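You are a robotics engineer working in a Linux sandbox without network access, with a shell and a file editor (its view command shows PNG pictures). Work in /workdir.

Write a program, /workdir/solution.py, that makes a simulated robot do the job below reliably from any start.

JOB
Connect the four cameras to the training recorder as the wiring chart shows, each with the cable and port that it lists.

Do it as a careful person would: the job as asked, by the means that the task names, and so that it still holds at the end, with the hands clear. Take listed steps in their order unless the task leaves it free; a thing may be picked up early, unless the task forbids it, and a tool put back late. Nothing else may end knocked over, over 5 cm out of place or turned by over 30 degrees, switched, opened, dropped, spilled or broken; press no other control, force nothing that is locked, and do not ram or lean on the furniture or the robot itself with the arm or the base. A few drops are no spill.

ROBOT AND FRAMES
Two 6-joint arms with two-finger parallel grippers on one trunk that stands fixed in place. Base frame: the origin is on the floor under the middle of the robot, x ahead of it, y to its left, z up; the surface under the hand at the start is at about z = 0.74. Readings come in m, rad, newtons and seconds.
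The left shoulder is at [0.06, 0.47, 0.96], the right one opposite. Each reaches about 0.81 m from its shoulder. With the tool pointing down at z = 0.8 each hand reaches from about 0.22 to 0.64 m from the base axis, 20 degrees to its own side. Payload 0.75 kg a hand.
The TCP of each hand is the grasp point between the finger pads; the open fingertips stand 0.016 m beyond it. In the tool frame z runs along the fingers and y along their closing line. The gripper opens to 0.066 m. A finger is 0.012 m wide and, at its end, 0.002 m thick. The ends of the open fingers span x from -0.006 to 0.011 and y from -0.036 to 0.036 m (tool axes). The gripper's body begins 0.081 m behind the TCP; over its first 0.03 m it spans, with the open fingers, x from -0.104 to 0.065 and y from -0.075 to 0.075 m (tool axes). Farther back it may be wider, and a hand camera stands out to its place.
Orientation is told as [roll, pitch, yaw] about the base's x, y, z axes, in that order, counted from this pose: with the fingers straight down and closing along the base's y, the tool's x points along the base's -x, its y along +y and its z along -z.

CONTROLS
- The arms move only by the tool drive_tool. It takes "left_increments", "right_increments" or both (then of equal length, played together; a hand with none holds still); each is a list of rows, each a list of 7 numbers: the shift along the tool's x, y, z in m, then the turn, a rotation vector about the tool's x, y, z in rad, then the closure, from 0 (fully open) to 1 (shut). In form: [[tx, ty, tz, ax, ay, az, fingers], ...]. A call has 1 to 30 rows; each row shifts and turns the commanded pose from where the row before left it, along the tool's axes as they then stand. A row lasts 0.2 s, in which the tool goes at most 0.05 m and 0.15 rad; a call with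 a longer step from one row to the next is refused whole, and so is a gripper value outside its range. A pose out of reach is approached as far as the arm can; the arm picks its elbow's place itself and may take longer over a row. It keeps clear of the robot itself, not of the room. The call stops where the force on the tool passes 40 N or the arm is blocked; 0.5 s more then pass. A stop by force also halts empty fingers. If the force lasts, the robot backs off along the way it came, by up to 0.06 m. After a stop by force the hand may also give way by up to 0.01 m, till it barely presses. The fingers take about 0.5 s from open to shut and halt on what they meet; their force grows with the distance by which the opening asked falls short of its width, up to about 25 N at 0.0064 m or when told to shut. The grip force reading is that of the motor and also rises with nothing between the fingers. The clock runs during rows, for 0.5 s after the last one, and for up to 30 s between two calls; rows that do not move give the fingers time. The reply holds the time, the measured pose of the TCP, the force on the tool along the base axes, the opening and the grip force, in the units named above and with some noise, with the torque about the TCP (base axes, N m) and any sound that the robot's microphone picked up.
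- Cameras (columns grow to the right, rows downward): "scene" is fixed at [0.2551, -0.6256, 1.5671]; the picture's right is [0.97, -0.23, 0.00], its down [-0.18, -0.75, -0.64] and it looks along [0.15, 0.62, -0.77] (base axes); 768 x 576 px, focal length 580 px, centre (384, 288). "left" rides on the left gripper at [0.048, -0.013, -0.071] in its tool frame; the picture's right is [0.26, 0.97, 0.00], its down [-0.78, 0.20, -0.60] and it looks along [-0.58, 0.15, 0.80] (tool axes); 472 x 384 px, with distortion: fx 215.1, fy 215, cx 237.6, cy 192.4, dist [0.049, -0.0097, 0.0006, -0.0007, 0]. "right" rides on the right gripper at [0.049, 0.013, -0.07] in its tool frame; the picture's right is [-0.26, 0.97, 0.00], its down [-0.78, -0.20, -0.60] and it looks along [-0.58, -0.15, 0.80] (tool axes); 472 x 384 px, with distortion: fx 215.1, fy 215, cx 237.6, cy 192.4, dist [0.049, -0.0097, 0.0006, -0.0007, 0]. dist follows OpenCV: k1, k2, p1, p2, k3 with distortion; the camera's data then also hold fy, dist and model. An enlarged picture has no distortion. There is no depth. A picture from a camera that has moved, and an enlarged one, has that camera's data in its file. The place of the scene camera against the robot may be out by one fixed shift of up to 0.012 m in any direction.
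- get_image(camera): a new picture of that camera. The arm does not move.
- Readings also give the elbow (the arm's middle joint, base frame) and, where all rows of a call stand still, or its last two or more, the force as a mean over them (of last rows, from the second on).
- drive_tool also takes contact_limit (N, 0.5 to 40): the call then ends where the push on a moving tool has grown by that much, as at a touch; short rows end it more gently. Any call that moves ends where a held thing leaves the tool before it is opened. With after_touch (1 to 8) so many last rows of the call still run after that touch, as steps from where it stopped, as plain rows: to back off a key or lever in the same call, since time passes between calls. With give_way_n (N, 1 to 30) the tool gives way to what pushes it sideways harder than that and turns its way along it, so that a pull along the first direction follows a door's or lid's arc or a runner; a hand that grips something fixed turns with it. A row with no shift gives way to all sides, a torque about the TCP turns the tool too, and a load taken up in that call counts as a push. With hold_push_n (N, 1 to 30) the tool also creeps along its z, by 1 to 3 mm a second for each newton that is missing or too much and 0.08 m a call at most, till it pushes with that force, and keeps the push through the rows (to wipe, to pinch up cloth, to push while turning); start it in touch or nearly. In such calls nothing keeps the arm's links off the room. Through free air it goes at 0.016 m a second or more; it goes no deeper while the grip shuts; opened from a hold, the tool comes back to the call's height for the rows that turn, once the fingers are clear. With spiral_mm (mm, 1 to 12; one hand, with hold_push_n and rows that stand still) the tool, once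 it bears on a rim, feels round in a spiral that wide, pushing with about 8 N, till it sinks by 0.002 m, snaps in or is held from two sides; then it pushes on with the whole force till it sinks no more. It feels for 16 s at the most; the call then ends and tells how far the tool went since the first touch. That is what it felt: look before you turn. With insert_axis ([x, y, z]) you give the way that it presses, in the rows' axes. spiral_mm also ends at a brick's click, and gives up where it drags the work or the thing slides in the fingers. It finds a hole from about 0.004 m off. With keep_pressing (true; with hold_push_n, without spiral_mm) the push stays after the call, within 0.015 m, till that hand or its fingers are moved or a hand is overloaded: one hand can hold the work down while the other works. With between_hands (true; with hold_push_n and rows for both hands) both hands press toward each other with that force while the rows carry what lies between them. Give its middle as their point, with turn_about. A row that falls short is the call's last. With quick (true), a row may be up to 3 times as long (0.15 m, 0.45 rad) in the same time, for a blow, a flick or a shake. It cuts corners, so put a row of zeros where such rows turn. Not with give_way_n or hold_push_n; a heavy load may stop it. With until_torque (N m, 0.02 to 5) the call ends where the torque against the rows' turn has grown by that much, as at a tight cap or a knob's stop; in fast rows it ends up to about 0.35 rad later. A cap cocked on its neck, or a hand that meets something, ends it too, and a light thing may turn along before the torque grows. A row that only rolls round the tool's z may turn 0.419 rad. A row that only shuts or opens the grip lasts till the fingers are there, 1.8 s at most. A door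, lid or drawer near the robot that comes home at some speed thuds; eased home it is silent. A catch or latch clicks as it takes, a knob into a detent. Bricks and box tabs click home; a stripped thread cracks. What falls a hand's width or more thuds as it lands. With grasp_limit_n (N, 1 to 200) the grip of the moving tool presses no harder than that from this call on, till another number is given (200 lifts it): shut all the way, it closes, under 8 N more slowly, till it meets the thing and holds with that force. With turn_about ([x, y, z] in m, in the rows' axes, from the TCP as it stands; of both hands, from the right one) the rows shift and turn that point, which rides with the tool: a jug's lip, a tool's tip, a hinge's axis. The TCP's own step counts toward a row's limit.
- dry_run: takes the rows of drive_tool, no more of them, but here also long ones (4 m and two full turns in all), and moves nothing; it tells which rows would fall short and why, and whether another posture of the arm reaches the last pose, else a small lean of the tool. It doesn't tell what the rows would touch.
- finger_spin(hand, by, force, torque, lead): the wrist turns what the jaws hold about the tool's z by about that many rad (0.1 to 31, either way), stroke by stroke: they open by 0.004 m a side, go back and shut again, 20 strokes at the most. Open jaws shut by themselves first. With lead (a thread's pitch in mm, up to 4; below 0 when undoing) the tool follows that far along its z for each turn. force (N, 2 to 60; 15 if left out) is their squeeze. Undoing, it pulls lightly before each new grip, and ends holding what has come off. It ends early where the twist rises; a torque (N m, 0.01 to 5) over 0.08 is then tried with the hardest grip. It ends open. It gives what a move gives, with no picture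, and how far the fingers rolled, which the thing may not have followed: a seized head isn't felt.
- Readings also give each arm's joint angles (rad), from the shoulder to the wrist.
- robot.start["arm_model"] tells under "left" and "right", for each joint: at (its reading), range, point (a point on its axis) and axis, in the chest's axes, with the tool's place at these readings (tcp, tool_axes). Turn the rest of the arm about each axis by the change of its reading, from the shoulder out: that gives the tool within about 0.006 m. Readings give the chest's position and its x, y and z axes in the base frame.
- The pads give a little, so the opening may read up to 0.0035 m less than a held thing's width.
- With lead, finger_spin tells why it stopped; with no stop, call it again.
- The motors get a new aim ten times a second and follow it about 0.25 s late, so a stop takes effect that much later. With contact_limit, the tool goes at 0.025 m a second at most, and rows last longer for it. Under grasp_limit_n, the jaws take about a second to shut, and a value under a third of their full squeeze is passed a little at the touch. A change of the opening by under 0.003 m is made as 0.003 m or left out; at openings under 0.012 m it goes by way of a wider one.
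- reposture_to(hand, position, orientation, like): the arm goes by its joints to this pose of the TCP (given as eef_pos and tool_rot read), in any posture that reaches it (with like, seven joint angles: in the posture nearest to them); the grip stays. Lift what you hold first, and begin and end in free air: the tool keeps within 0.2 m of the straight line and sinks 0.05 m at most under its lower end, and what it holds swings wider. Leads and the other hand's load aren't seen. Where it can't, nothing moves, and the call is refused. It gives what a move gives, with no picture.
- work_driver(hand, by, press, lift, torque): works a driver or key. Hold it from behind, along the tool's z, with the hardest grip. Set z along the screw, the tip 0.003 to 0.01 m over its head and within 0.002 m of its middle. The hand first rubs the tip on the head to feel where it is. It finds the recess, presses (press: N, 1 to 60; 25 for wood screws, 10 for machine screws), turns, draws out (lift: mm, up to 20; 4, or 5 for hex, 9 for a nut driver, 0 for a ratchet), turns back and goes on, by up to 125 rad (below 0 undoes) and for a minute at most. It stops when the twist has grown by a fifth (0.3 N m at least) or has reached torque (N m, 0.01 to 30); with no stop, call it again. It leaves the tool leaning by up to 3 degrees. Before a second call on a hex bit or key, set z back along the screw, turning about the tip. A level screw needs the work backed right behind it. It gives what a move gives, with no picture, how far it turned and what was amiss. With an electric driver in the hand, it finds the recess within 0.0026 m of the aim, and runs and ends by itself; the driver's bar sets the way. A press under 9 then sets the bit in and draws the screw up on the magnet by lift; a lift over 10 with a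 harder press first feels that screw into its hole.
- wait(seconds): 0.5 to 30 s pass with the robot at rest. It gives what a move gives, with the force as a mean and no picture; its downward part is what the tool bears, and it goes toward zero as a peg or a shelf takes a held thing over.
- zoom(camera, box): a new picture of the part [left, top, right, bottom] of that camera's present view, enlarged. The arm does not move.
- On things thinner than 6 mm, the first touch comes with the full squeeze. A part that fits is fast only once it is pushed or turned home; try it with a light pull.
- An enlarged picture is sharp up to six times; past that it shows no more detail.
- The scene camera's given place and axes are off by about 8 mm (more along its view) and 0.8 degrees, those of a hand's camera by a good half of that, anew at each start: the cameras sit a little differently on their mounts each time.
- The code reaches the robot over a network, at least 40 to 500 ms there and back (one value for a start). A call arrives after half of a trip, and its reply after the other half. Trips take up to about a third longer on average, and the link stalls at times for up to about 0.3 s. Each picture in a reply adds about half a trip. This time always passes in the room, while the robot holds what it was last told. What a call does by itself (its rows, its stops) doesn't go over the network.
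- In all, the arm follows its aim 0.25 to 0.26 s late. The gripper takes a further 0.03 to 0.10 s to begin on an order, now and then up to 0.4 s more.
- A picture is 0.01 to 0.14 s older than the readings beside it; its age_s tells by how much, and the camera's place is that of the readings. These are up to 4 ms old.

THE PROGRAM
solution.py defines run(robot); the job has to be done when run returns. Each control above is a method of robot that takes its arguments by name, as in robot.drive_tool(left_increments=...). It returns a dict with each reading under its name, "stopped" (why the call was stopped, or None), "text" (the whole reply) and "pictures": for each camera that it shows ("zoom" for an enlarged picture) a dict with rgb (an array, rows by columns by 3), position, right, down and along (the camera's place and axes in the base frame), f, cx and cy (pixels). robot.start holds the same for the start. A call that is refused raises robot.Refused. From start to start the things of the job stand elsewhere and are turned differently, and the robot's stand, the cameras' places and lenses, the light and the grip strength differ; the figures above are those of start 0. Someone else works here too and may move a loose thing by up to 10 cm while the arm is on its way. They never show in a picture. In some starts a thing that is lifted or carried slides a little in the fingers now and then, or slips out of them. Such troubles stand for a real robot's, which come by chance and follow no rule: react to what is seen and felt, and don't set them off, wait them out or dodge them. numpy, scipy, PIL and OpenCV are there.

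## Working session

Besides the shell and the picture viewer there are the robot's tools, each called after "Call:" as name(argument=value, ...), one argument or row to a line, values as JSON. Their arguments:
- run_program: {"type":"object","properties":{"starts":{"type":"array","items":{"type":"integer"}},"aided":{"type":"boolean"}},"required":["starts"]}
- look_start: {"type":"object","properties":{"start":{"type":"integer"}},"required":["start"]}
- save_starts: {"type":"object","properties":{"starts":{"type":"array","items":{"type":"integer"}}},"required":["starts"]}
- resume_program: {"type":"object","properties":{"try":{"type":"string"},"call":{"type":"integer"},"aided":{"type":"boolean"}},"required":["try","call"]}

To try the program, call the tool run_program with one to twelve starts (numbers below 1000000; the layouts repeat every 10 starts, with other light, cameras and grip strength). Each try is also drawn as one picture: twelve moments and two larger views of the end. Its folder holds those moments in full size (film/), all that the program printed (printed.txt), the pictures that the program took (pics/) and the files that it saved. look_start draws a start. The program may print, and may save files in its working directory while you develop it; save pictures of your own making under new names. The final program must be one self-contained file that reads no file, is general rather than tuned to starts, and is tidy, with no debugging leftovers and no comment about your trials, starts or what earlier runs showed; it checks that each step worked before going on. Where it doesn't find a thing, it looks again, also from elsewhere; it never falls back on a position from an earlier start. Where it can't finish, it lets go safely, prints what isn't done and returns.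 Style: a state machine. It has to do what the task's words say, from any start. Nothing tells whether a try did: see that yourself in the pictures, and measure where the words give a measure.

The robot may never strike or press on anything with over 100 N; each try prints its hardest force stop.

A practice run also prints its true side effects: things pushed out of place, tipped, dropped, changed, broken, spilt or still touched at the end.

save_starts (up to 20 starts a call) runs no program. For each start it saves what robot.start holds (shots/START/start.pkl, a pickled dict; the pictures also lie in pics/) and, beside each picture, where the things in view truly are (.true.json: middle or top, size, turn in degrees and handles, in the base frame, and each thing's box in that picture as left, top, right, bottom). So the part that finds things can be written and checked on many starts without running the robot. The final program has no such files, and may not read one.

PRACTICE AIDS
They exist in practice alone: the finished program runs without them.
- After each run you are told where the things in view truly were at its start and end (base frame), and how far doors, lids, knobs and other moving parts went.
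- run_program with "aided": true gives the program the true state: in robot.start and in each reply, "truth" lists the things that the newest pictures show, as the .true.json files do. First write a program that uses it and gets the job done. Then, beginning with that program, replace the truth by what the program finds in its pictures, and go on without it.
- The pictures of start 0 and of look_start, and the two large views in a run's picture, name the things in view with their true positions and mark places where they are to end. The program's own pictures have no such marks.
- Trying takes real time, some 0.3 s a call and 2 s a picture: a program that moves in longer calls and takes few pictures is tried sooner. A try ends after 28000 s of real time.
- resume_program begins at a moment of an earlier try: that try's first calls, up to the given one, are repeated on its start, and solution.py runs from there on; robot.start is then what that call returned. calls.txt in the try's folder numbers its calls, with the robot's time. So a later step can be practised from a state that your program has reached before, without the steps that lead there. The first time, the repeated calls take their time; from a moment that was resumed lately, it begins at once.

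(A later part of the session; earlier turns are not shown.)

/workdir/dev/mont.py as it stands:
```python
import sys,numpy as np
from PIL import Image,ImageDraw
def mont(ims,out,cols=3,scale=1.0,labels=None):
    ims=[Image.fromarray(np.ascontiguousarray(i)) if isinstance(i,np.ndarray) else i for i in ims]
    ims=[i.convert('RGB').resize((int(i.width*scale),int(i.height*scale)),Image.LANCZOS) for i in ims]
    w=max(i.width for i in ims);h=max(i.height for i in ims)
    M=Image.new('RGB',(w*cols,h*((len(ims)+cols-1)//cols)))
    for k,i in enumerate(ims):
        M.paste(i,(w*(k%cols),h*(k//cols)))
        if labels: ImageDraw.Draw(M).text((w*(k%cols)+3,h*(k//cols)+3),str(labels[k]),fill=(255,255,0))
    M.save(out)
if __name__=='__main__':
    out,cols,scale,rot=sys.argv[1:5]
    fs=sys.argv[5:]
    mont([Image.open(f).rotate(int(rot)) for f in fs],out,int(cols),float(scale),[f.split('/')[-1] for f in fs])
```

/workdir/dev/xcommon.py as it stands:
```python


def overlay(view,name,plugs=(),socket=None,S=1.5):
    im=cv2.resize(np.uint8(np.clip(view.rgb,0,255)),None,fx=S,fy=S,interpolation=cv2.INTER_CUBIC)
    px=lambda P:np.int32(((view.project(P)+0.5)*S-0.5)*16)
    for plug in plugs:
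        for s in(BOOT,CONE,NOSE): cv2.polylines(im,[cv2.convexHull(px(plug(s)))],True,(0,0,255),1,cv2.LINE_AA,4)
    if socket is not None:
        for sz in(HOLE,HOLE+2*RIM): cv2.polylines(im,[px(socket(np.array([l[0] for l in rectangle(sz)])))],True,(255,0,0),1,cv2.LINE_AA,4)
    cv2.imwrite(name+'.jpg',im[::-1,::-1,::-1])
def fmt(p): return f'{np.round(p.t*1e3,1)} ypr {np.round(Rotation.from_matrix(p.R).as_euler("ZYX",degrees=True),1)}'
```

```bash
cd /workdir && cat src/30_vision.py src/40_models.py
```

```text
# ---------------------------------------------------------------- pictures

def chroma(rgb):
    """Colour as a complex number whose angle is the hue."""
    red, green, blue = np.moveaxis(rgb, -1, 0)
    return (red - (green + blue) / 2) + 0.866j * (green - blue)


class View:
    """An enlarged (so undistorted) picture with its camera's pose."""

    def __init__(self, picture, white=np.ones(3)):
        axes = orthonormal(np.c_[picture['right'], picture['down'], picture['along']])
        self.camera = Pose(picture['position'], axes)
        self.f = picture['f']
        self.centre = np.array([picture['cx'], picture['cy']]) - 0.5
        self.rgb = picture['rgb'].astype(np.float32) / np.float32(white)
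        self.grey = self.rgb.mean(2)
        self.size = np.array(self.grey.shape[::-1])
        self.chroma = chroma(self.rgb)
        self.saturation = np.abs(self.chroma) / (self.rgb.max(2) + 20)
        self.coloured = self.saturation > 0.2
        self.fingers = np.zeros(self.grey.shape, bool)
        self.near_finger = self.fingers

    def project(self, points):
        local = self.camera.inverse(points)
        return local[..., :2] / np.maximum(local[..., 2:], 1e-3) * self.f + self.centre

    def ray(self, pixels):
        flat = (np.asarray(pixels, float) - self.centre) / self.f
        return np.concatenate([flat, np.ones(flat.shape[:-1] + (1,))], -1) @ self.camera.R.T

    def hit(self, pixels, point, normal):
        """Where the pixels' rays meet a plane."""
        rays = self.ray(pixels)
        return self.camera.t + rays * ((point - self.camera.t) @ normal / (rays @ normal))[..., None]

    def scale(self, point):
        """Pixels to a metre at that point."""
        return self.f / max(self.camera.inverse(point)[2], 0.01)

    def inside(self, pixels, margin=3):
        return ((pixels >= margin) & (pixels <= self.size - 1 - margin)).all(-1)

    def mask(self, *solids):
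        """The outline of convex solids, each given by its corners."""
        image = np.zeros(self.grey.shape, np.uint8)
        for corners in solids:
            pixels = np.clip(self.project(corners), -4000, 4000)
            cv2.fillConvexPoly(image, cv2.convexHull(np.int32(np.round(pixels))), 1)
        return image > 0

    def read(self, image, pixels, outside=0.0):
        pixels = np.float32(pixels)
        return map_coordinates(np.asarray(image, np.float32), [pixels[..., 1], pixels[..., 0]], order=1, cval=outside)


def grow(mask, pixels):
    size = 2 * max(1, int(round(pixels))) + 1
    return cv2.dilate(np.uint8(mask), cv2.getStructuringElement(cv2.MORPH_ELLIPSE, (size, size))) > 0


class Edges:
    """Model points where an image should rise along the given picture directions.
    A double edge rises twice, at twin pixels before and after the point."""

    def __init__(self, points, normals, image, least, twin=0.0, either_way=False):
        self.points, self.normals, self.image, self.least = points, normals, image, least
        self.twin, self.either_way = np.broadcast_to(twin, len(points)), either_way

    def search(self, view, pose, reach):
        """The pixels where the edges really are, and which of them were found."""
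        pixels, normals = view.project(pose(self.points)), self.normals
        steps = np.arange(-reach - 3, reach + 3.01, 0.5)
        along = normals[:, None, ::-1] * [-1, 1]

        def slope(shift):
            line = pixels[:, None] + normals[:, None] * (steps + shift[:, None])[..., None]
            line = np.clip(line, 1, view.size - 2)
            profile = np.mean([view.read(self.image, line + k * along) for k in (-1, 0, 1)], 0)
            rise = 2 * gaussian_filter1d(profile, 1.8, axis=1, order=1)
            return np.abs(rise) if self.either_way else np.maximum(rise, 0)

        rise = slope(self.twin)
        if self.twin.any():
            rise = (np.sqrt(rise) + np.sqrt(slope(-self.twin))) ** 2 / 4
        peak = (rise >= np.roll(rise, 1, 1)) & (rise >= np.roll(rise, -1, 1)) & (np.abs(steps) <= reach)
        score = np.where(peak, np.sqrt(rise) * np.exp(-0.4 * (steps / reach) ** 2), 0)
        rows, best = np.arange(len(pixels)), np.clip(score.argmax(1), 1, len(steps) - 2)
        before, top, after = (rise[rows, best + k] for k in (-1, 0, 1))
        offset = steps[best] + 0.25 * np.clip((after - before) / np.maximum(2 * top - before - after, 1e-6), -1, 1)
        return pixels + normals * offset[:, None], peak[rows, best] & (top > self.least)


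def straight_edges(view, pose, lines, hidden, spacing=4.0):
    """Points and picture normals along lines given as (start, end, outward direction)."""
    points, tangents, outward = [], [], []
    for start, end, out in lines:
        length = np.linalg.norm(np.diff(view.project(pose([start, end])), axis=0))
        for share in np.linspace(0.12, 0.88, int(np.clip(length / spacing, 3, 30))):
            points.append(start + (end - start) * share)
            tangents.append(unit(end - start))
            outward.append(out)
    points = np.array(points)
    pixels = view.project(pose(points))
    normals = unit(view.project(pose(points + np.array(tangents) * MM)) - pixels)[:, ::-1] * [-1, 1]
    across = ((view.project(pose(points + np.array(outward) * MM)) - pixels) * normals).sum(1)
    seen = view.inside(pixels) & (view.read(hidden, pixels, 1) < 0.5)
    return points[seen], (normals * np.sign(across)[:, None])[seen], np.abs(across)[seen] / MM


class Fit:
    """A model's pose as fitted to a picture: how many edge points agree, and what share."""

    def __init__(self, pose, count=0, share=0.0):
        self.pose, self.count, self.share = pose, count, share


def fit_edges(view, model, pose, spread, reaches, prior=None):
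    """Move the pose until the edges that model(view, pose) gives lie on the picture's.
    spread holds how far (m, rad; own axes) the truth is likely to be from the prior."""
    prior, stiffness, fit = prior or pose, np.diag(1 / np.square(spread)), Fit(pose)
    for reach in reaches:
        groups = [edges for edges in model(view, pose) if len(edges.points)]
        if not groups:
            return Fit(pose)
        targets, found = map(np.concatenate, zip(*(g.search(view, pose, reach) for g in groups)))
        points = np.concatenate([g.points for g in groups])[found]
        normals, targets = np.concatenate([g.normals for g in groups])[found], targets[found]
        if len(points) < 6:
            return Fit(pose)
        for width in (reach / 1.5, reach / 2.5, reach / 3, reach / 3):
            seen = view.camera.inverse @ pose
            local = seen(points)
            miss = ((targets - local[:, :2] / local[:, 2:] * view.f - view.centre) * normals).sum(1)
            pull = np.c_[normals, -(normals * local[:, :2]).sum(1) / local[:, 2]] * view.f / local[:, 2:] @ seen.R
            J = np.c_[pull, np.cross(points, pull)]
            weights = 1 / (1 + (miss / width) ** 2) ** 2 / max(1.0, width) ** 2
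            pose = pose.nudged(np.linalg.solve(J.T * weights @ J + stiffness,
                                               J.T * weights @ miss + stiffness @ pose.step_to(prior)))
        count = int((np.abs(miss) < 1.2).sum())
        fit = Fit(pose, count, count / len(found))
    return fit


# ---------------------------------------------------------------- the fingers as seen

TIP_FRONT, TIP_BACK, TIP_Z = -2 * MM, 8 * MM, 16 * MM


def finger_corners(side, width, length):
    """A finger's wedge (tool frame): inner front, inner back, outer back and outer
    front corner at its end, then the same that far up."""
    end = np.array([[TIP_FRONT, 0, TIP_Z], [TIP_BACK, 0, TIP_Z],
                    [TIP_BACK, 1.8 * MM, TIP_Z], [TIP_FRONT, 1.8 * MM, TIP_Z]])
    flare = np.array([[-0.331, 0.091, -1], [0.209, 0.091, -1], [0.209, 0.431, -1], [-0.331, 0.431, -1]])
    return (np.vstack([end, end + flare * length]) + Y * width / 2) * [1, side, 1]


def finger_model(width):
    def model(view, tool):
        lines = []
        for side in (1, -1):
            c = finger_corners(side, width, 22 * MM)
            lines += [(c[0], c[4], -X - side * Y), (c[0], c[1], Z - side * Y), (c[2], c[6], X + side * Y)]
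        points, normals, _ = straight_edges(view, tool, lines, np.zeros_like(view.fingers))
        return [Edges(points, normals, 80 * np.log(view.grey + 10), 10)]
    return model


# ---------------------------------------------------------------- plugs

# A plug's frame lies where its boot meets its clear nose: x to the nose, z to the latch.
BOOT_LENGTH, BOOT_WIDTH, BOOT_HEIGHT = 23.3 * MM, 13.85 * MM, 11 * MM
NOSE_LENGTH, CONE_LENGTH = 13.5 * MM, 10 * MM
CONE_END, BOOT_MIDDLE, NOSE_TIP = -X * (BOOT_LENGTH + CONE_LENGTH), -X * BOOT_LENGTH / 2, X * NOSE_LENGTH
LYING_Z = TABLE_Z + BOOT_HEIGHT / 2
VIVID = 0.27


def plug_solids():
    """Corner points of the boot, the cone behind it, the nose and a stub of cable."""
    signs = np.array([[a, b, c] for a in (1, -1) for b in (1, -1) for c in (1, -1)])
    arc = np.linspace(0, np.pi / 2, 5)
    octant = np.array([[np.cos(e) * np.cos(a), np.cos(e) * np.sin(a), np.sin(e)] for e in arc for a in arc])
    corner = np.array([BOOT_LENGTH, BOOT_WIDTH, BOOT_HEIGHT]) / 2 + (octant - 1) * 2 * MM
    boot = (corner[None] * signs[:, None]).reshape(-1, 3) - X * BOOT_LENGTH / 2
    nose = np.vstack([np.c_[np.full(4, x), signs[:4, 1:] * (np.array([5.87, 4.03]) - cut) * MM]
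                      for x, cut in ((0, 0), (NOSE_LENGTH - 0.9 * MM, 0), (NOSE_LENGTH, 0.9))])
    circle = np.linspace(0, 2 * np.pi, 24, endpoint=False)

    def round_part(*rings):
        return np.vstack([np.c_[np.full(24, x), r * np.cos(circle), r * np.sin(circle)] for x, r in rings])

    end = -BOOT_LENGTH - CONE_LENGTH
    return (boot, round_part((-BOOT_LENGTH, 4.78 * MM), (end, 3.4 * MM)), nose,
            round_part((end, 2.7 * MM), (end - 6 * MM, 2.7 * MM)))


BOOT, CONE, NOSE, STUB = plug_solids()
FEELER, BENDS = lattice(np.arange(-24, 0, 2), [-1.5, 0, 1.5], [0]) * MM, np.arange(-40, 41, 4) * DEG
FEELERS = np.array([FEELER @ turn(Z * bend).T for bend in BENDS])


def pitched(angle):
    """A plug's turn about the middle of its boot, nose down."""
    return Pose(BOOT_MIDDLE, turn(Y * angle)) @ Pose(-BOOT_MIDDLE)


def rolled(angle):
    """A plug's turn about its own length."""
    return Pose(R=turn(X * angle))


def on_edge(roll):
    """How much higher a plug lies for being rolled."""
    return -rolled(roll)(BOOT)[:, 2].min() - BOOT_HEIGHT / 2


def roll_of(plug):
    """How far a plug is rolled from lying flat."""
    return wrap(2 * np.arctan2(plug.R[2, 1], plug.R[2, 2])) / 2


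def silhouette(view, pose, solid, spacing=3.5):
    """Points around a convex solid's outline, with their outward picture normals."""
    pixels = view.project(pose(solid))
    first = cv2.convexHull(np.float32(pixels), clockwise=False, returnPoints=False)[:, 0]
    second = np.roll(first, -1)
    sides = pixels[second] - pixels[first]
    lengths = np.linalg.norm(sides, axis=1) + 1e-9
    starts = np.r_[0, np.cumsum(lengths)]
    marks = np.arange(0, starts[-1], max(spacing, starts[-1] / 200))
    k = np.searchsorted(starts, marks, 'right') - 1
    share = ((marks - starts[k]) / lengths[k])[:, None]
    return solid[first[k]] * (1 - share) + solid[second[k]] * share, unit(sides[k])[:, ::-1] * [1, -1]


def plug_model(cable, hidden, with_nose=True):
    def model(view, pose):
        tint = -np.real(view.chroma * np.exp(-1j * cable.hue))
        boot, cone, nose, stub = (view.mask(pose(solid)) for solid in (BOOT, CONE, NOSE, STUB))
        from_behind = pose.inverse(view.camera.t)[0] < 0
        parts = [(BOOT, cone if from_behind else cone | nose, tint, 4), (CONE, boot | stub, tint, 4)]
        if with_nose:
            parts.append((NOSE, boot | view.fingers, view.grey, 2.5))
        groups = []
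        for solid, others, image, least in parts:
            points, normals = silhouette(view, pose, solid)
            pixels = view.project(pose(points))
            seen = view.inside(pixels) & (view.read(grow(others | hidden, 2), pixels, 1) < 0.5)
            groups.append(Edges(points[seen], normals[seen], image, least, either_way=solid is NOSE))
        return groups
    return model


def plug_evidence(view, cable):
    """1 where the cable's colour shows, -1 where it does not, less where something may hide it."""
    evidence = np.where(cable.pixels(view), 1.0, np.where(view.coloured, -0.3, -1.0))
    return np.float32(np.where(view.fingers, 0, evidence))


def match_plug(view, evidence, pose, shift):
    """Slide the plug's outline over the evidence by up to shift (m): the best score
    (1 is perfect) and the pose there."""
    scale = view.scale(pose.t)
    shrink = min(1.0, 1500 / scale)
    solids = [view.project(pose(solid)) * shrink for solid in (BOOT, CONE, STUB, NOSE)]
    rim, slide = max(2, int(3 * MM * scale * shrink)), int(shift * scale * shrink) + 1
    corner = np.floor(np.vstack(solids).min(0)) - rim
    size = np.int32(np.vstack(solids).max(0) - corner) + rim + 2
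    if size.max() > 400:
        return -1.0, pose
    masks = []
    for pixels in solids:
        masks.append(np.zeros(size[::-1], np.uint8))
        cv2.fillConvexPoly(masks[-1], cv2.convexHull(np.int32((pixels - corner) * 16)), 1, shift=4)
    boot, cone, stub, nose = (mask > 0 for mask in masks)
    body = boot | cone | stub
    if pose.inverse(view.camera.t)[0] > 0:
        body &= ~nose
    around = (grow(boot | cone, rim) | nose) & ~body & ~grow(stub, 1)
    template = np.float32(body / max(body.sum(), 1) - around / max(around.sum(), 1)) / 2
    warp = np.c_[np.eye(2) * shrink, slide - corner]
    window = cv2.warpAffine(evidence, warp, tuple(map(int, size + 2 * slide)))
    _, score, _, best = cv2.minMaxLoc(cv2.matchTemplate(window, template, cv2.TM_CCORR))
    return score, pose.shifted(view.camera.R[:, :2] @ (np.array(best) - slide) / (shrink * scale))


def best_heading(view, evidence, middle, headings, shift):
    """The score and pose of the lying plug that best matches around a boot's middle."""
    score, pose = max((match_plug(view, evidence, level(middle, heading) @ Pose(X * BOOT_LENGTH / 2), shift)
                       for heading in headings), key=lambda match: match[0])
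    return score, Pose(view.hit(view.project(pose.t), middle, Z), pose.R)


def trace_cable(view, evidence, plug, length):
    """Poses on the cable behind a lying plug, a centimetre apart and facing the way to the plug.
    The trace passes under other cables, and keeps off the way it has come."""
    poses, sure = [plug @ Pose(CONE_END)], 1
    while len(poses) <= min(length, sure + 4):
        points = poses[-1](FEELERS)
        found = view.read(evidence, view.project(points), -1)
        if len(poses) > 6:
            found = np.where(cKDTree([pose.t for pose in poses[:-4]]).query(points)[0] < 5 * MM, np.minimum(found, 0), found)
        scores = found.mean(1) - 0.2 * np.abs(BENDS)
        if scores.max() < -0.6:
            break
        poses.append(poses[-1] @ level([0, 0, 0], BENDS[scores.argmax()]) @ Pose(-X * 0.01))
        sure = len(poses) if scores.max() > 0.1 else sure
    return poses[:sure]


def find_cable(view, cable, spot, reach):
    """The pose of a stretch of cable within reach to either side of a spot, or None."""
    evidence, stretch = plug_evidence(view, cable), (FEELER + X * 0.013) * [1, 1.5, 1]
    ways = [(spot @ level(Y * aside, bend), 10 * abs(aside) + 0.2 * abs(bend))
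            for aside in np.arange(-reach, reach, 0.7 * MM) for bend in np.arange(-24, 25, 6) * DEG]
    score, way = max(((view.read(evidence, view.project(way(stretch)), -1).mean() - doubt, way)
                      for way, doubt in ways), key=lambda match: match[0])
    return way if score > 0.3 else None


def find_plugs(view, cable):
    """The lying plugs of a cable, as (score, pose)."""
    evidence = plug_evidence(view, cable)
    coloured = cv2.morphologyEx(np.uint8(evidence > 0), cv2.MORPH_CLOSE, np.ones((3, 3)))
    thickness = cv2.distanceTransform(coloured, cv2.DIST_L2, 5)
    peaks = np.argwhere((thickness > 2.5) & (thickness >= cv2.dilate(thickness, np.ones((7, 7)))))
    tried, plugs = [], []
    for row, column in sorted(peaks, key=lambda peak: -thickness[tuple(peak)]):
        middle = view.hit([column, row], Z * LYING_Z, Z)
        if not 4.2 * MM < thickness[row, column] / view.scale(middle) < 13 * MM or len(tried) > 9:
            continue
        vivid = np.median(view.saturation[max(row - 3, 0):row + 4, max(column - 3, 0):column + 4]) > VIVID
        if vivid and all(np.linalg.norm(middle - other) > 13 * MM for other in tried):
            tried.append(middle)
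            _, rough = best_heading(view, evidence, middle, np.arange(0, 360, 20) * DEG, 7 * MM)
            for heading in (rough.heading, rough.heading + np.pi):
                score, pose = best_heading(view, evidence, rough(BOOT_MIDDLE), heading + np.arange(-12, 13, 4) * DEG, 5 * MM)
                plugs.append((score - 0.04 * (5 - len(trace_cable(view, evidence, pose, 4))), pose))
    plugs.sort(key=lambda plug: -plug[0])
    return [(score, pose) for k, (score, pose) in enumerate(plugs) if score > 0.5
            and all(np.linalg.norm(pose(BOOT_MIDDLE) - other(BOOT_MIDDLE)) > 12 * MM for _, other in plugs[:k])]


def fit_plug(view, cable, rough, shift, span):
    """Measure a loose plug within shift (m) and span (degrees) of a rough pose. It may be rolled, or rest on cables."""
    evidence, model, best = plug_evidence(view, cable), plug_model(cable, view.fingers), Fit(rough)
    for rise, pitch in ((0, 0), (7, 0), (7, 0.25), (7, -0.25), (16, 0), (16, 0.3), (-7, 0)):
        middle = view.hit(view.project(rough(BOOT_MIDDLE)), rough.t + Z * rise * MM, Z)
        score, pose = best_heading(view, evidence, middle, rough.heading + np.arange(-span, span + 1, 4) * DEG, shift)
        for roll in (0, 35, -35, 80) if score > 0.45 else ():
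            fit = fit_edges(view, model, pose @ pitched(pitch) @ rolled(roll * DEG),
                            [0.01] * 3 + [0.2, 0.08, 0.2], (10, 7, 5, 3, 2, 2))
            best = fit if fit.count > 1.07 * best.count else best
        if best.share > 0.7:
            break
    return best


# ---------------------------------------------------------------- sockets

# A socket's frame lies in the middle of its mouth: x into it, z up.
HOLE, RIM, FRAME = np.array([12.9, 9.05]) * MM, 0.84 * MM, np.array([19.7, 18.15]) * MM
SOCKET_Z = TABLE_Z + 32 * MM


def rectangle(size, way=1):
    """The sides of a rectangle around a socket, as lines that face outward (way 1) or inward."""
    w, h = size / 2
    corners = np.array([[0, w, h], [0, -w, h], [0, -w, -h], [0, w, -h]])
    return [(corners[i], corners[(i + 1) % 4], way * out) for i, out in enumerate((Z, -Y, -Z, Y))]


def socket_model(framed, hidden):
    def model(view, pose):
        points, normals, scale = straight_edges(view, pose, rectangle(HOLE + RIM), hidden)
        groups = [Edges(points, normals, view.grey, 2, twin=scale * RIM / 2)]
        if framed:
            points, normals, _ = straight_edges(view, pose, rectangle(FRAME, -1), hidden)
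            groups.append(Edges(points, normals, view.grey, 4))
        return groups
    return model


def face_picture(view, pose, ys, zs, image=None, outside=0.0):
    """The face around a socket seen squarely; rows run down through zs, columns through ys."""
    y, z = np.meshgrid(ys, zs)
    pixels = view.project(pose(np.stack([0 * y, y, z], -1)))
    return view.read(view.grey if image is None else image, pixels, outside)


def masked_match(image, seen, template):
    """Normalised correlation over the seen pixels alone, and the share of the template that they cover."""
    def total(a, b):
        return cv2.matchTemplate(np.float32(a), np.float32(b), cv2.TM_CCORR).astype(float)

    image, ones = (image - image[seen].mean()) * seen if seen.any() else image * 0, np.ones_like(template)
    count = np.maximum(total(seen, ones), 1)
    a, b = total(image, ones), total(seen, template)
    spread = (total(image ** 2, ones) - a ** 2 / count + 4 * count) * (total(seen, template ** 2) - b ** 2 / count)
    match = (total(image, template) - a * b / count) / np.sqrt(np.maximum(spread, 1e-3))
    return match, count / template.size


def match_sockets(view, pose, framed, hidden, reach, pitch=0.3 * MM):
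    """Slide a socket's pattern over the face by up to reach (sideways, up and down):
    the places where it matches as (score, pose), the best first."""
    half = int(12 * MM / pitch)
    ys, zs = (np.arange(half + int(r / pitch), -half - int(r / pitch) - 1, -1) * pitch for r in reach)
    y, z = np.abs(np.meshgrid(*[np.arange(-half, half + 1) * pitch] * 2))

    def within(size):
        return (y < size[0] / 2) & (z < size[1] / 2)

    template = (within(FRAME) | (not framed)) - 0.5 * within(HOLE + 2 * RIM) - 0.5 * within(HOLE)
    match, cover = masked_match(face_picture(view, pose, ys, zs),
                                face_picture(view, pose, ys, zs, hidden, 1) < 0.01, template)
    score = np.float32(match * np.minimum(cover / 0.4, 1))
    peaks = np.argwhere((score > 0.55) & (score >= cv2.dilate(score, np.ones((half, half)))))
    places = [(score[r, c], pose @ Pose([0, ys[c + half], zs[r + half]])) for r, c in peaks]
    return sorted(places, key=lambda place: -place[0])


# ---------------------------------------------------------------- writing

def lettering(ink, rows, columns):
    """The letters whose middles lie within those rows and columns of an ink picture, cut out and
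    brought to a standard size; None if there are none or some may be hidden (not a number)."""
    unknown, zone = np.isnan(ink), np.s_[rows[0]:rows[1], columns[0]:columns[1]]
    if unknown[zone].mean() > 0.5:
        return None
    ground, peak = np.nanpercentile(ink[zone], [40, 98])
    if peak - ground < 25:
        return None
    ink = np.clip(np.nan_to_num((ink - ground) / (peak - ground)), 0, 1)
    _, labels, boxes, middles = cv2.connectedComponentsWithStats(np.uint8(ink > 0.5))
    height = rows[1] - rows[0]
    chosen = [k for k in range(1, len(boxes)) if boxes[k, 3] > 0.4 * height
              and rows[0] < middles[k, 1] < rows[1] and columns[0] < middles[k, 0] < columns[1]]
    if not chosen:
        return None
    letters = np.isin(labels, chosen)
    x, y, w, h = cv2.boundingRect(np.uint8(letters))
    surroundings = np.pad(unknown, ((1, 1), (h // 3, h // 3)))[y:y + h + 2, x:x + w + 2 * (h // 3)]
    if h > 1.5 * height or surroundings.any() or min(x, y, ink.shape[1] - x - w, ink.shape[0] - y - h) == 0:
        return None
    cut = cv2.resize((ink * grow(letters, 1))[y:y + h, x:x + w], (64, 24), interpolation=cv2.INTER_AREA)
    cut = cv2.GaussianBlur(cut, (0, 0), 1.2).ravel()
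    return unit(cut - cut.mean())


def socket_mark(view, pose, framed):
    """The number under a recorder's port, or the name over a camera's."""
    ys, zs = np.arange(120, -120, -1) * 0.4 * MM, (np.arange(40, -40, -1) * 0.4 + (-20 if framed else 25)) * MM
    face = face_picture(view, pose, ys, zs, np.where(view.fingers, np.nan, view.grey), np.nan)
    if framed:
        return lettering(face[14:], (6, 46), (95, 145))
    return lettering(255 - face, (15, 65), (15, 225))


def chart_rows(view):
    """The chart's rows as (camera's name, cable's hue, port's number), found by their coloured
    bars, and the angles by which those seem to slant."""
    wall, marks = Pose(view.camera.t + X * 0.4), np.arange(420, -420, -1) * MM
    channels = [face_picture(view, wall, marks, marks, np.where(view.fingers, np.nan, view.rgb[..., k]), np.nan)
                for k in range(3)]
    rgb = np.dstack(channels)
    colour = np.nan_to_num(np.ptp(rgb / np.nanmedian(rgb / rgb.mean(2, keepdims=True), (0, 1)), axis=2))
    strong = np.uint8(colour > 0.25 * (np.nan_to_num(rgb.max(2)) + 20))
    rows, slants = [], []
    for outline in cv2.findContours(cv2.morphologyEx(strong, cv2.MORPH_CLOSE, np.ones((1, 21))),
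                                    cv2.RETR_LIST, cv2.CHAIN_APPROX_SIMPLE)[0]:
        middle, (length, height), angle = cv2.minAreaRect(outline)
        if length < height:
            length, height, angle = height, length, angle - 90
        if length < 80 or not 3.5 < length / height < 10 or cv2.contourArea(outline) < 0.65 * length * height:
            continue
        slants.append(wrap(2 * angle * DEG) / 2)
        axes = turn(Z * slants[-1])[:2, :2] * [length / 160, height / 28]
        strip = cv2.warpAffine(rgb, np.c_[axes, middle - axes @ [220, 32]], (440, 64),
                               flags=cv2.INTER_LINEAR | cv2.WARP_INVERSE_MAP, borderValue=(np.nan,) * 3)
        paper = np.nanpercentile(strip[:, 305:330], 75, axis=(0, 1))
        ink = 255 - 255 * strip.max(2) / paper.max()
        name, number = lettering(ink[:, :138], (16, 48), (25, 135)), lettering(ink[:, 302:], (14, 50), (10, 90))
        if name is not None and number is not None:
            rows.append((name, np.angle(np.nanmean(chroma(strip[20:44, 145:295] / paper))), number))
    return rows, slants
```

```bash
cd /workdir && cat dev/brief.py | head -60; cat dev/pics.sh; cat dev/lib.py | head -90
```

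```text
import sys,glob,re
for d in sorted(glob.glob(f'/workdir/runs/{sys.argv[1]}*')):
    lo=int(sys.argv[2]) if len(sys.argv)>2 else 0; hi=int(sys.argv[3]) if len(sys.argv)>3 else 1e9
    print('==',d.split('/')[-1]); cur=''; 
    for l in open(d+'/dbg.txt'):
        if not l.startswith('['): continue
        n=int(l[1:l.index(']')]); t=l[l.index(']')+1:].strip()
        if not lo<=n<=hi: continue
        t=re.sub(r"the (\w)\w+ cable's (?:recorder )?(\w)\w+",lambda m:m.group(1).upper()+m.group(2),t); t=re.sub(r'\s+',' ',t).replace('[ ','[').replace(', ',',').replace('0.','.').replace('left','L').replace('right','R').replace('direct','d').replace('relay0','r')
        if t.startswith('## pick') or t.startswith('## tug'):
            t=re.sub(r'\[[^\]]*\] ypr \[(\S+) [^\]]*\]',r'\1',t); t=re.sub(r' \S+$','',t)
            if cur: print(cur)
            cur=f'{n} '+t[3:].replace('pick ','')
        elif t.startswith('## lay'): cur+=' >'+re.sub(r'## lay down\s*(back)?\s*\[(\S+) (\S+) \S+\s*\] ypr \[(\S+) .*',r'\1(\2\3\4)',t)
        elif t.startswith('## home'): cur+=' HOME'
        elif t.startswith('## let go'): pass
        elif t.startswith('## regrip'): cur+=' RG'
        elif t.startswith('##'): cur+=' '+t[3:]
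        elif t.startswith('[stopped'): cur+=' !stop'
        elif 'out of reach' in t: cur+=' !short'
        elif t.startswith('no route'): cur+=' !route'
        elif t.startswith('-- grasp'): cur+=' g'
        elif t.startswith('-- lift'): cur+=' l'
        elif t.startswith('-- enter'): cur+=' e'
        elif t.startswith('-- inspect'): cur+=' INSPECT'
        elif t.startswith('tug width'): cur+=' w'+t.split()[2]
    print(re.sub(r'( !route)+',' !route',cur))
#!/bin/bash
# usage: pics.sh RUN lo hi [regex] [cols] [scale] [max]
cd /workdir; d=$(ls -d runs/$1* | head -1)
python3 dev/mont.py /tmp/m.png ${5:-4} ${6:-0.45} 0 $(ls $d/v/* | awk -F'/' -v a=$2 -v b=$3 '{split($4,x,"_"); if (x[1]+0>=a && x[1]+0<=b) print}' | grep -E "${4:-.}" | head -${7:-12})
import pickle,glob,sys,os,json
import numpy as np,cv2
np.set_printoptions(precision=1,suppress=True,linewidth=220)
src=''.join(open(f).read() for f in sorted(glob.glob('/workdir/src/*.py')))
exec(compile(src,'src','exec'),globals())
exec(open('/workdir/dev/xcommon.py').read(),globals())
sys.path.insert(0,'/workdir/dev')
from mont import mont
def load(run):
    d=glob.glob(f'/workdir/runs/{run}*')[0]
    return pickle.load(open(d+"/log.pkl","rb"))[:2]
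def pic(reply,cam='zoom'):
    p=dict(reply['pictures'][cam])
    if isinstance(p['rgb'],bytes): p['rgb']=cv2.imdecode(np.frombuffer(p['rgb'],np.uint8),1)
    return p
def views(run):
    """(index, side, View with fingers/tool) for each zoom of a run; calibrations are redone."""
    start,log=load(run); rd=dict(start)
    class Rb:
        def zoom(s,camera,box): return {'pictures':{'zoom':pic(s.e[3])}}
    rb=Rb(); rb.start=start; H={s:Hand(rb,s,rd) for s in('left','right')}; done=set(); out=[]
    for i,e in enumerate(log):
        if e[1]: continue
        if e[0]=='zoom' and e[2]['camera']!='scene':
            rb.e=e; h=H[e[2]['camera']]
            if h.side not in done:
                if h.calibrate(): done.add(h.side)
            out.append((i+1,h.side,(lambda h=h,e=e,r=dict(rd),o=h.offset,w=h.white:_look(rb,h,e,r,o,w))))
        elif e[0]!='dry_run': rd.update(e[3])
    return out,H
def _look(rb,h,e,r,o,w):
    rb.e=e; h.readings=r; h.offset,h.white=o,w
    return h.look(np.array([.4,0,.75]),2)
dbg=say=shot=checkpoint=lambda *a,**k:None
import io as _io
class _U(pickle.Unpickler):
    def persistent_load(s,n): return globals()[n]
def snap(run,idx=None):
    d=glob.glob(f'/workdir/runs/{run}*')[0]
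    start,log,snaps=pickle.load(open(d+'/log.pkl','rb'))
    k=sorted(snaps)[0] if idx is None else idx
    return _U(_io.BytesIO(snaps[k][1])).load()
class Replay:
    """view(i): the View of call i with the calibration of the last snapshot before it; .job is that snapshot."""
    def __init__(s,run):
        s.dir=glob.glob(f'/workdir/runs/{run}*')[0]
        s.start,s.log,s.snaps=pickle.load(open(s.dir+'/log.pkl','rb'))
        s.lines=[(int(l[1:l.index(']')]),l[l.index(']')+1:].strip()) for l in open(s.dir+'/dbg.txt') if l.startswith('[')]
        s.base=s.lines[0][0] if s.lines[0][1].startswith('-- survey') or s.lines[0][1].startswith('-- inspect') else 0
    def zoom(s,camera,box): return {'pictures':{'zoom':pic(s.e[3])}}
    def view(s,i):
        k=max(k for k in s.snaps if k<=i); s.job=_U(_io.BytesIO(s.snaps[k][1])).load()
        for h in s.job.hands:
            if isinstance(h.offset,np.ndarray): h.offset=Pose(h.offset)
        rd=s.job.hand.readings
        for e in s.log[k-s.base:i-s.base]:
            if e[0]!='zoom': rd.update(e[3])
        s.e=s.log[i-1-s.base]; s.hand=[h for h in s.job.hands if h.side==s.e[2]['camera']][0]; s.hand.robot=s
        return s.hand.look(np.array([.4,0,.75]),2)
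    def cable(s,i):
        import re
        t=[t for n,t in s.lines if n<=i and re.match(r'## (pick|tug)|grasp',t)][-1]
        return [c for c in s.job.cables if c.name in t][0]
def unfmt(t):
    import re
    a,b=[np.array(x.split(),float) for x in re.findall(r'\[([^\]]*)\]',t)[-2:]]
    return Pose(a/1e3,Rotation.from_euler('ZYX',b,degrees=True).as_matrix())
```

```bash
cd /workdir && python3 dev/brief.py 038_start119 | cut -c1-220 | head -120
```

```text
== 038_start119
88 Rc L (21,0,-9) d21 [.23 .143] -96 g !short
99 Rc L (21,0,-9) d21 [.23 .142] -96 g !short
110 tug Rc L 1 (8,0,-12) [.229 .143] -96. w.0036 >(27.18.-9.)
130 Rc L (21,0,0) d21 [.268 .181] -84 g l e HOME
162 Rp L (40,-42,-9) d40 [.205 .205] -84 g !short
191 Rp L (40,-42,-9) d40 [.205 .205] -84 g !short
220 Rp L (40,-42,-9) d40 [.204 .204] -84 g !short
249 tug Rp L 1 (8,0,0) [.233 .506] 12. w.0036 >(35.14.-9.)
280 Rp L (40,15,9) d40 [.21 .521] 104 g l >(37.6.-75.)
303 Rp L (25,0,0) r [.37 .063] -84 g l e HOME
337 Pc R (21,0,0) d21 [.346 -.016] 80 g l e HOME
371 Pp R (25,0,0) r [.301 -.065] 60 g l >(33.2.45.)
393 Pp L (21,0,0) d21 [.32 .022] 60 g l e HOME
428 Gc R (25,-15,0) r [.381 -.136] 104 g l >(29.8.9.)
451 Gc L (21,0,0) d21 [.288 .075] 96 g l e HOME
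485 Gp L (25,0,-9) d25 [.458 -.062] 0 g l e HOME
523 Oc L (25,0,0) r [.365 .255] 112
535 tug Oc L 9 (8,0,0) [.45 .02] -8. w.0045 >(41.-12.-75.)
557 Oc R (25,0,0) d25 [.328 .08 ] 124 g l e HOME
611 Op R (25,-30,-9) d25 [.349 .078] 172
613 Op R (25,0,9) d25 [.38 .056] -24
615 Op R (25,-30,-9) d25 [.355 .074] 164
640 tug Op L 3 (8,0,0) [.43 .01] -48. w.006 >(41.-6.-45.)
663 Op R (25,0,0) d25 [.397 .046] 32 g l e HOME INSPECT
```

```bash
cd /workdir && sed -n '/^\[88\]/,/^\[111\]/p' runs/038_start119/dbg.txt | cut -c1-330 | head -40; ls runs/038_start119
```

```text
[88] survey left 0 -0.11 [('purple', 0, 0.301, -0.01, 80), ('purple', 0, 0.348, -0.017, 80), ('green', 0, 0.382, -0.141, 100), ('green', 0, 0.428, -0.131, 104)]
[88] -- approach t 161 cpu 10
[88] ## pick the red cable's camera left (21, 0, -9) direct21 [0.23  0.143] -96 60.2
[90] hover [(0, 'roll', 0)]
[90] -- grasp t 167 cpu 10
[90] grasp the red cable's camera (21, 0, -9) [233.3 145.8 745.5] ypr [-96.   0.   0.]
[92] lying 132 1.0 [232.6 144.2 744.3] ypr [-96.2  -0.2  -0.5]
[92] opening 0.025849999999999998 0 0.0
[93]    [text] left hand out of reach, approached as far as the arm can: row 3 (row 3: the arm would meet the robot's body; short by 0.007 m and 0.0 rad)
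[93] -- let_go t 171 cpu 10
[93] ## let go
[95] -- survey t 174 cpu 10
[97] survey left 0 0.11 [('purple', 0, 0.299, -0.009, 80), ('purple', 0, 0.345, -0.017, 80), ('orange', 0, 0.388, 0.097, -64), ('orange', 0, 0.43, 0.12, -60), ('red', 0, 0.23, 0.142, -96), ('red', 0.7, 0.187, 0.137, -92)]
[99] survey left 0 -0.11 [('purple', 0, 0.301, -0.009, 80), ('purple', 0, 0.348, -0.018, 80), ('green', 0, 0.382, -0.141, 104), ('green', 0, 0.428, -0.131, 104)]
[99] -- approach t 182 cpu 12
[99] ## pick the red cable's camera left (21, 0, -9) direct21 [0.23  0.142] -96 65.5
[101] hover [(0, 'roll', -1)]
[101] -- grasp t 188 cpu 13
[101] grasp the red cable's camera (21, 0, -9) [233.3 145.8 745.5] ypr [-96.   0.   0.]
[103] lying 132 1.0 [232.6 144.2 744.5] ypr [-96.2  -0.    0. ]
[103] opening 0.025849999999999998 0 0.0
[104]    [text] left hand out of reach, approached as far as the arm can: row 3 (row 3: the arm would meet the robot's body; short by 0.009 m and 0.0 rad)
[104] -- let_go t 192 cpu 13
[104] ## let go
[106] -- survey t 195 cpu 13
[108] survey left 0 0.11 [('purple', 0, 0.298, -0.009, 80), ('purple', 0, 0.346, -0.017, 80), ('orange', 0, 0.388, 0.097, -64), ('orange', 0, 0.43, 0.119, -60), ('red', 0, 0.229, 0.143, -96), ('red', 1.0, 0.187, 0.137, -92)]
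[110] survey left 0 -0.11 [('purple', 0, 0.348, -0.017, 80), ('purple', 0, 0.3, -0.009, 80), ('green', 0, 0.428, -0.131, 104), ('green', 0.5, 0.381, -0.141, 104)]
[110] -- tug t 204 cpu 15
[110] ## tug the red cable's camera left 1 (8, 0, -12) [0.229 0.143] [232.8 174.  745.5] ypr [-96.   0.   0.] 70.7
[117] tug width 0.0036 33.3 [ 0.  -0.4 -1.6 -1.8  1.1  2.2]
[120] -- lay_down t 222 cpu 15
[120] ## lay down  [270.  180.  745.5] ypr [-90.   0.   0.]
[122] -- let_go t 226 cpu 15
[122] ## let go
[126] -- survey t 232 cpu 15
[128] survey left 0 0.11 [('purple', 0, 0.346, -0.017, 80), ('purple', 0, 0.299, -0.009, 80), ('orange', 0, 0.399, 0.084, -64), ('orange', 0, 0.431, 0.119, -60), ('red', 0, 0.268, 0.181, -84), ('red', 0, 0.195, 0.181, -92)]
[130] survey left 0 -0.11 [('purple', 0, 0.301, -0.01, 80), ('purple', 0, 0.348, -0.018, 80), ('green', 0, 0.382, -0.141, 100), ('green', 0, 0.428, -0.131, 104)]
[130] -- approach t 240 cpu 17
[130] ## pick the red cable's camera left (21, 0, 0) direct21 [0.268 0.181] -84 3.5
[132] hover [(0, 'roll', 0)]
calls.txt
dbg.txt
film
film.png
log.pkl
pics
printed.txt
solution.py
v
```

```bash
cd /workdir && grep -h "out of reach" runs/03[0-8]*/dbg.txt | sed 's/^\[[0-9]*\] *//' | sed -E 's/row [0-9]+/row N/g; s/[0-9]+\.[0-9]+/X/g; s/rows? [0-9, and-]+/row N /g' | cut -c1-170 | sort | uniq -c | sort -rn | head -20; cat dev/logwrap.py | head -80
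```

```text
     18 [text] left hand out of reach, approached as far as the arm can: row N (row N: the arm would meet the robot's body; short by X m and X rad)
     10 [text] left hand out of reach, approached as far as the arm can: row N (row N: joint 6 at its end (1 is at the shoulder); short by X m and X rad)
      4 [text] right hand out of reach, approached as far as the arm can: row N (row N: the arm would meet the robot's body; short by X m and X rad)


# ---- development wrapper
import pickle as _pk, time as _tm, io as _io, glob as _gl, copy as _cp, os as _os
np.set_printoptions(precision=3,suppress=True,linewidth=250,legacy='1.25')
class _Log:
    def __init__(s,r): s.r=r; s.start=r.start; s.Refused=r.Refused; s.log=[]; s.base=0; s.snaps={}
    def __getattr__(s,n):
        if n.startswith('__'): raise AttributeError(n)
        f=getattr(s.r,n)
        def g(**k):
            try: o=f(**k)
            except s.Refused as e:
                dbg('REFUSED',n,e); raise
            q={a:b for a,b in o.items() if a not in('pictures','text')}
            q['pictures']={c:{**p,'rgb':cv2.imencode('.png',p['rgb'])[1].tobytes()} for c,p in o.get('pictures',{}).items()}
            s.log.append((n,'',k,q))
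            if o.get('stopped'): dbg('   [stopped]',o['stopped'][:150])
            for l in o.get('text','').split('\n'):
                if any(w in l for w in('sound','heard','click','thud','microphone','short','reach')): dbg('   [text]',l[:200])
            return o
        return g
_LOG=None
def _n(): return _LOG.base+len(_LOG.log) if _LOG else 0
def dbg(*a):
    with open('dbg.txt','a') as f: print(f'[{_n()}]',*a,file=f)
def say(*a): dbg('##',*a)
def shot(view,name,*plugs,socket=None):
    _os.makedirs('v',exist_ok=True); overlay(view,f'v/{_n():04d}_{name}',plugs,socket)
def checkpoint(job,state):
    dbg('--',state.__name__,'t',round(job.hand.readings['time_s']),'cpu',round(_tm.process_time()))
    if state.__name__ in('survey','inspect'):
        keep=job.views,job.pick; job.views,job.pick=[],None
        for h in job.hands: h.robot=None
        rd=job.hand.readings; rd.pop('pictures',None)
        _LOG.snaps[_n()]=(state.__name__,_flat(job))
        for h in job.hands: h.robot=_LOG
        job.views,job.pick=keep
class _P(_pk.Pickler):
    def persistent_id(s,o): return o.__name__ if isinstance(o,type) and o.__name__ in globals() and globals()[o.__name__] is o and o.__module__==Job.__module__ else None
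    def reducer_override(s,o):
        if type(o).__module__==Job.__module__ and not isinstance(o,type): return (object.__new__,(type(o),),o.__dict__)
        return NotImplemented
class _U(_pk.Unpickler):
    def persistent_load(s,n): return globals()[n]
def _flat(o):
    b=_io.BytesIO(); _P(b).dump(o); return b.getvalue()
_run=run
def run(robot):
    global _LOG
    _LOG=r=_Log(robot)
    try:
        if 'RESUME' in globals():
            for RES in RESUME:
                start,log,snaps=_pk.load(open(_gl.glob(f'/workdir/runs/{RES[0]}*')[0]+'/log.pkl','rb'))
                if abs(_U(_io.BytesIO(snaps[RES[1]][1])).load().hand.readings['time_s']-robot.start['time_s'])<1.5: break
            else: raise SystemExit('no snapshot')
            r.start=start; r.base=RES[1]; name,flat=snaps[RES[1]]
            job=Job(r); old=_U(_io.BytesIO(flat)).load(); job.__dict__.update(old.__dict__)
            for h in job.hands:
                h.robot=r
                if isinstance(h.offset,np.ndarray): h.offset=Pose(h.offset)
            state=getattr(job,name)
            if 'resumed' in globals(): state=resumed(job) or None
            while state:
                checkpoint(job,state); state=state()
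        else: _run(r)
    finally: _pk.dump((r.start,r.log,r.snaps),open('log.pkl','wb'))
```

```bash
cd /workdir && for r in 111 114 118; do python3 dev/brief.py 038_start$r | cut -c1-200; done
```

```text
== 038_start111
69 Pc R (21,15,0) d21 [.232 -.131] 112 g !short !short l RG >(251.1-125.3113.4) g l e HOME
119 Pp R (40,15,9) d40 [.229 -.199] 92 g !short
130 tug Pp R 1 (8,0,12) [.229 -.198] 88. w.0036 >(35.4.6.)
151 Pp L (25,-15,-9) d25 [.324 -.019] 64 g l e HOME
190 Rc L (21,0,0) d21 [.252 .138] -92 g l e HOME
227 Rp L (32,-42,-9) d32 [.219 .195] -76 g !short l !short RG >(222.6194.8-135.6) !short !short
250 Rp L (32,-15,-9) d32 [.222 .183] -92 g l e HOME
286 Oc L (25,0,0) r [.299 .079] -56 g l >(35.-12.-75.)
309 Oc R (25,0,0) d25 [.35 -.112] -60 g l e HOME
344 Op R (25,0,0) d25 [.409 -.192] -32 g l e HOME
378 Gc R (17,0,-9) r [.432 -.102] 88
380 Gc R (21,-42,0) r [.437 -.107] 88 g l >(35.14.9.)
403 Gc L (21,0,0) d21 [.356 .102] 96 g !short !short !short !short l
425 Gc L (25,0,-17) d25 [.352 .096] 96 g !short !short !short l
447 Gc L (21,-54,-44) d21 [.468 -.137] 72
454 tug Gc L 1 (8,0,0) [.359 .095] 88. w.002 >(39.8.6.)
474 Gc L (25,0,-17) d25 [.359 .08 ] 92 g l >(27.14.105.)
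497 Gc L (25,0,17) r [.271 .113] 104
499 Gc L (21,30,-26) d21 [.27 .113] 104 g l e HOME
537 tug Gp R 5 (8,0,-12) [.496 -.161] 8. w.0042 >(39.10.6.)
558 Gp L (21,0,-9) d21 [.366 .061] 84 g !short !short !short l RG >(362.597.174.6) l RG >(359.710.374.6) l >(37.18.105.)
600 Gp L (21,-54,-44) d21 [.437 .058] 104
628 Gp L (-5,0,-17) d25 [.434 .058] 100
631 tug Gp R 15 (8,0,12) [.432 .066] 32. !route
657 tug Gp R 1 (-12,0,12) [.402 -.101] -128. w.002 >(41.-12.-105.)
696 tug Gp L 5 (8,0,0) [.384 -.098] -124. w.0
731 tug Gp L 3 (8,0,12) [.38 -.098] -132.
761 tug Gp L 5 (8,0,0) [.443 .177] 8. w.0032 >(31.14.105.)
800 tug Gp L 12 (8,0,0) [.473 .261] 6. w.0
834 tug Gp L 5 (25,0,0) [.435 .253] 56.
860 tug Gp L 7 (8,0,-12) [.466 .261] 68.
== 038_start114
63 Pc R (25,0,0) d25 [.286 -.082] 96 g l e HOME
97 Pp R (25,0,0) r [.263 -.168] 88 g l >(39.6.6.)
120 Pp L (21,0,0) d21 [.387 .061] 60 g l e HOME
156 Rc L (21,0,0) d21 [.291 .047] -108 g l e HOME
191 Rp L (21,0,0) d21 [.312 .275] -56 g l e HOME
226 Oc L (25,0,0) r [.387 .156] -108 g l >(33.-10.-105.)
248 Oc R (25,0,0) d25 [.347 -.102] -84
250 tug Oc R 1 (8,0,0) [.352 -.098] -64. w.0035 >(31.-16.-3.)
270 Oc R (25,0,-35) d25 [.306 -.161] -36 g l e HOME
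306 Op L (40,-15,-17) d40 [.462 .028] 0
308 tug Op L 3 (8,0,0) [.463 .017] -12. w.0035 >(41.-2.-3.)
330 Op R (25,0,26) r [.451 .051] 16 g l >(41.14.15.) !stop
369 tug Op L 3 (8,0,0) [.456 .051] -4. w.0035 >(33.18.6.) !stop
390 Op R (25,0,26) r [.406 .094] 24 g !stop !stop
402 Op L (32,0,-26) d32 [.45 .12] 16 g l RG >(377.761.52.2) l RG >(381.6.52.2) l >(33.-10.-45.) !stop
447 tug Op R 9 (8,0,0) [.427 .055] 16. w.0032 >(29.10.9.)
469 Op R (32,-15,-35) d32 [.396 .049] 144
471 tug Op R 7 (8,0,0) [.394 .048] 56. w.002 >(27.6.105.)
509 tug Op R 7 (8,0,0) [.325 .06 ] 76.
534 tug Op L 1 (8,0,0) [.318 -.07 ] -116.
544 tug Op R 1 (8,0,0) [.351 .002] 52. w.0
577 tug Op R 3 (8,0,0) [.373 .005] 64. w.0
611 tug Op L 3 (8,0,0) [.329 -.074] -116.
635 tug Op R 5 (8,0,0) [.373 .003] 8.
660 tug Op L 9 (8,0,0) [.371 .007] -76.
684 tug Op R 1 (8,0,0) [.368 -.026] 72.
709 tug Op L 15 (8,0,0) [.325 -.073] 2. w.0013
743 tug Op R 1 (8,0,0) [.336 -.141] -48. w.0032 >(31.-14.-6.)
781 tug Op L 1 (8,0,0) [.371 -.062] -88.
806 tug Op L 3 (8,0,0) [.39 -.078] -84.
831 tug Op L 5 (8,0,0) [.395 -.08 ] -96. w.0067 >(35.-8.-105.)
== 038_start118
62 Rc L (21,0,0) d21 [.238 .028] -116 g !short !short l RG >(256.127.5-115.8) g l e HOME
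113 Rp L (32,-15,-9) d32 [.256 .161] -68 g !short !short !short l
135 Rp L (32,-15,-9) d32 [.255 .161] -68 g !short !short !short l
157 tug Rp L 1 (8,0,-12) [.256 .16 ] -68. !short
186 tug Rp L 3 (8,-25,-12) [.256 .159] -68. w.0042 >(43.-6.-45.)
207 Rp R (32,15,0) d32 [.413 -.074] -64 g l e not home [.8 5.3 3.1] e HOME
255 Pc R (21,0,0) d21 [.308 -.063] 80 g l e HOME
290 Pp R (25,0,9) r [.266 -.103] 64 g l >(31.4.6.)
314 Pp L (25,-15,0) d25 [.31 .039] 64 g l e HOME
350 Gc R (25,0,0) r [.328 .005] 84 g l >(37.12.75.)
378 Gc L (25,0,0) d25 [.365 .115] 80 g l e HOME
413 tug Gp L 9 (8,0,0) [.532 .176] 36. w.0038 >(43.8.15.)
434 Gp L (25,0,-17) d25 [.455 .049] -4 g l e HOME
468 Oc L (25,15,0) r [.376 .186] -108 g l >(39.-12.-75.)
490 Oc R (25,0,0) d25 [.393 -.122] -76 g l e HOME
525 Op L (40,-15,9) r [.466 .063] -16 g l >(43.-10.-6.) !stop
547 Op R (32,15,0) d32 [.453 .062] -4 g
575 tug Op R 5 (8,0,0) [.198 -.105] 148. w.0032 >(33.-10.12.)
596 Op L (40,0,0) d40 [.464 .125] 20
599 Op R (40,0,9) d40 [.457 .116] 20 g l e HOME INSPECT
```

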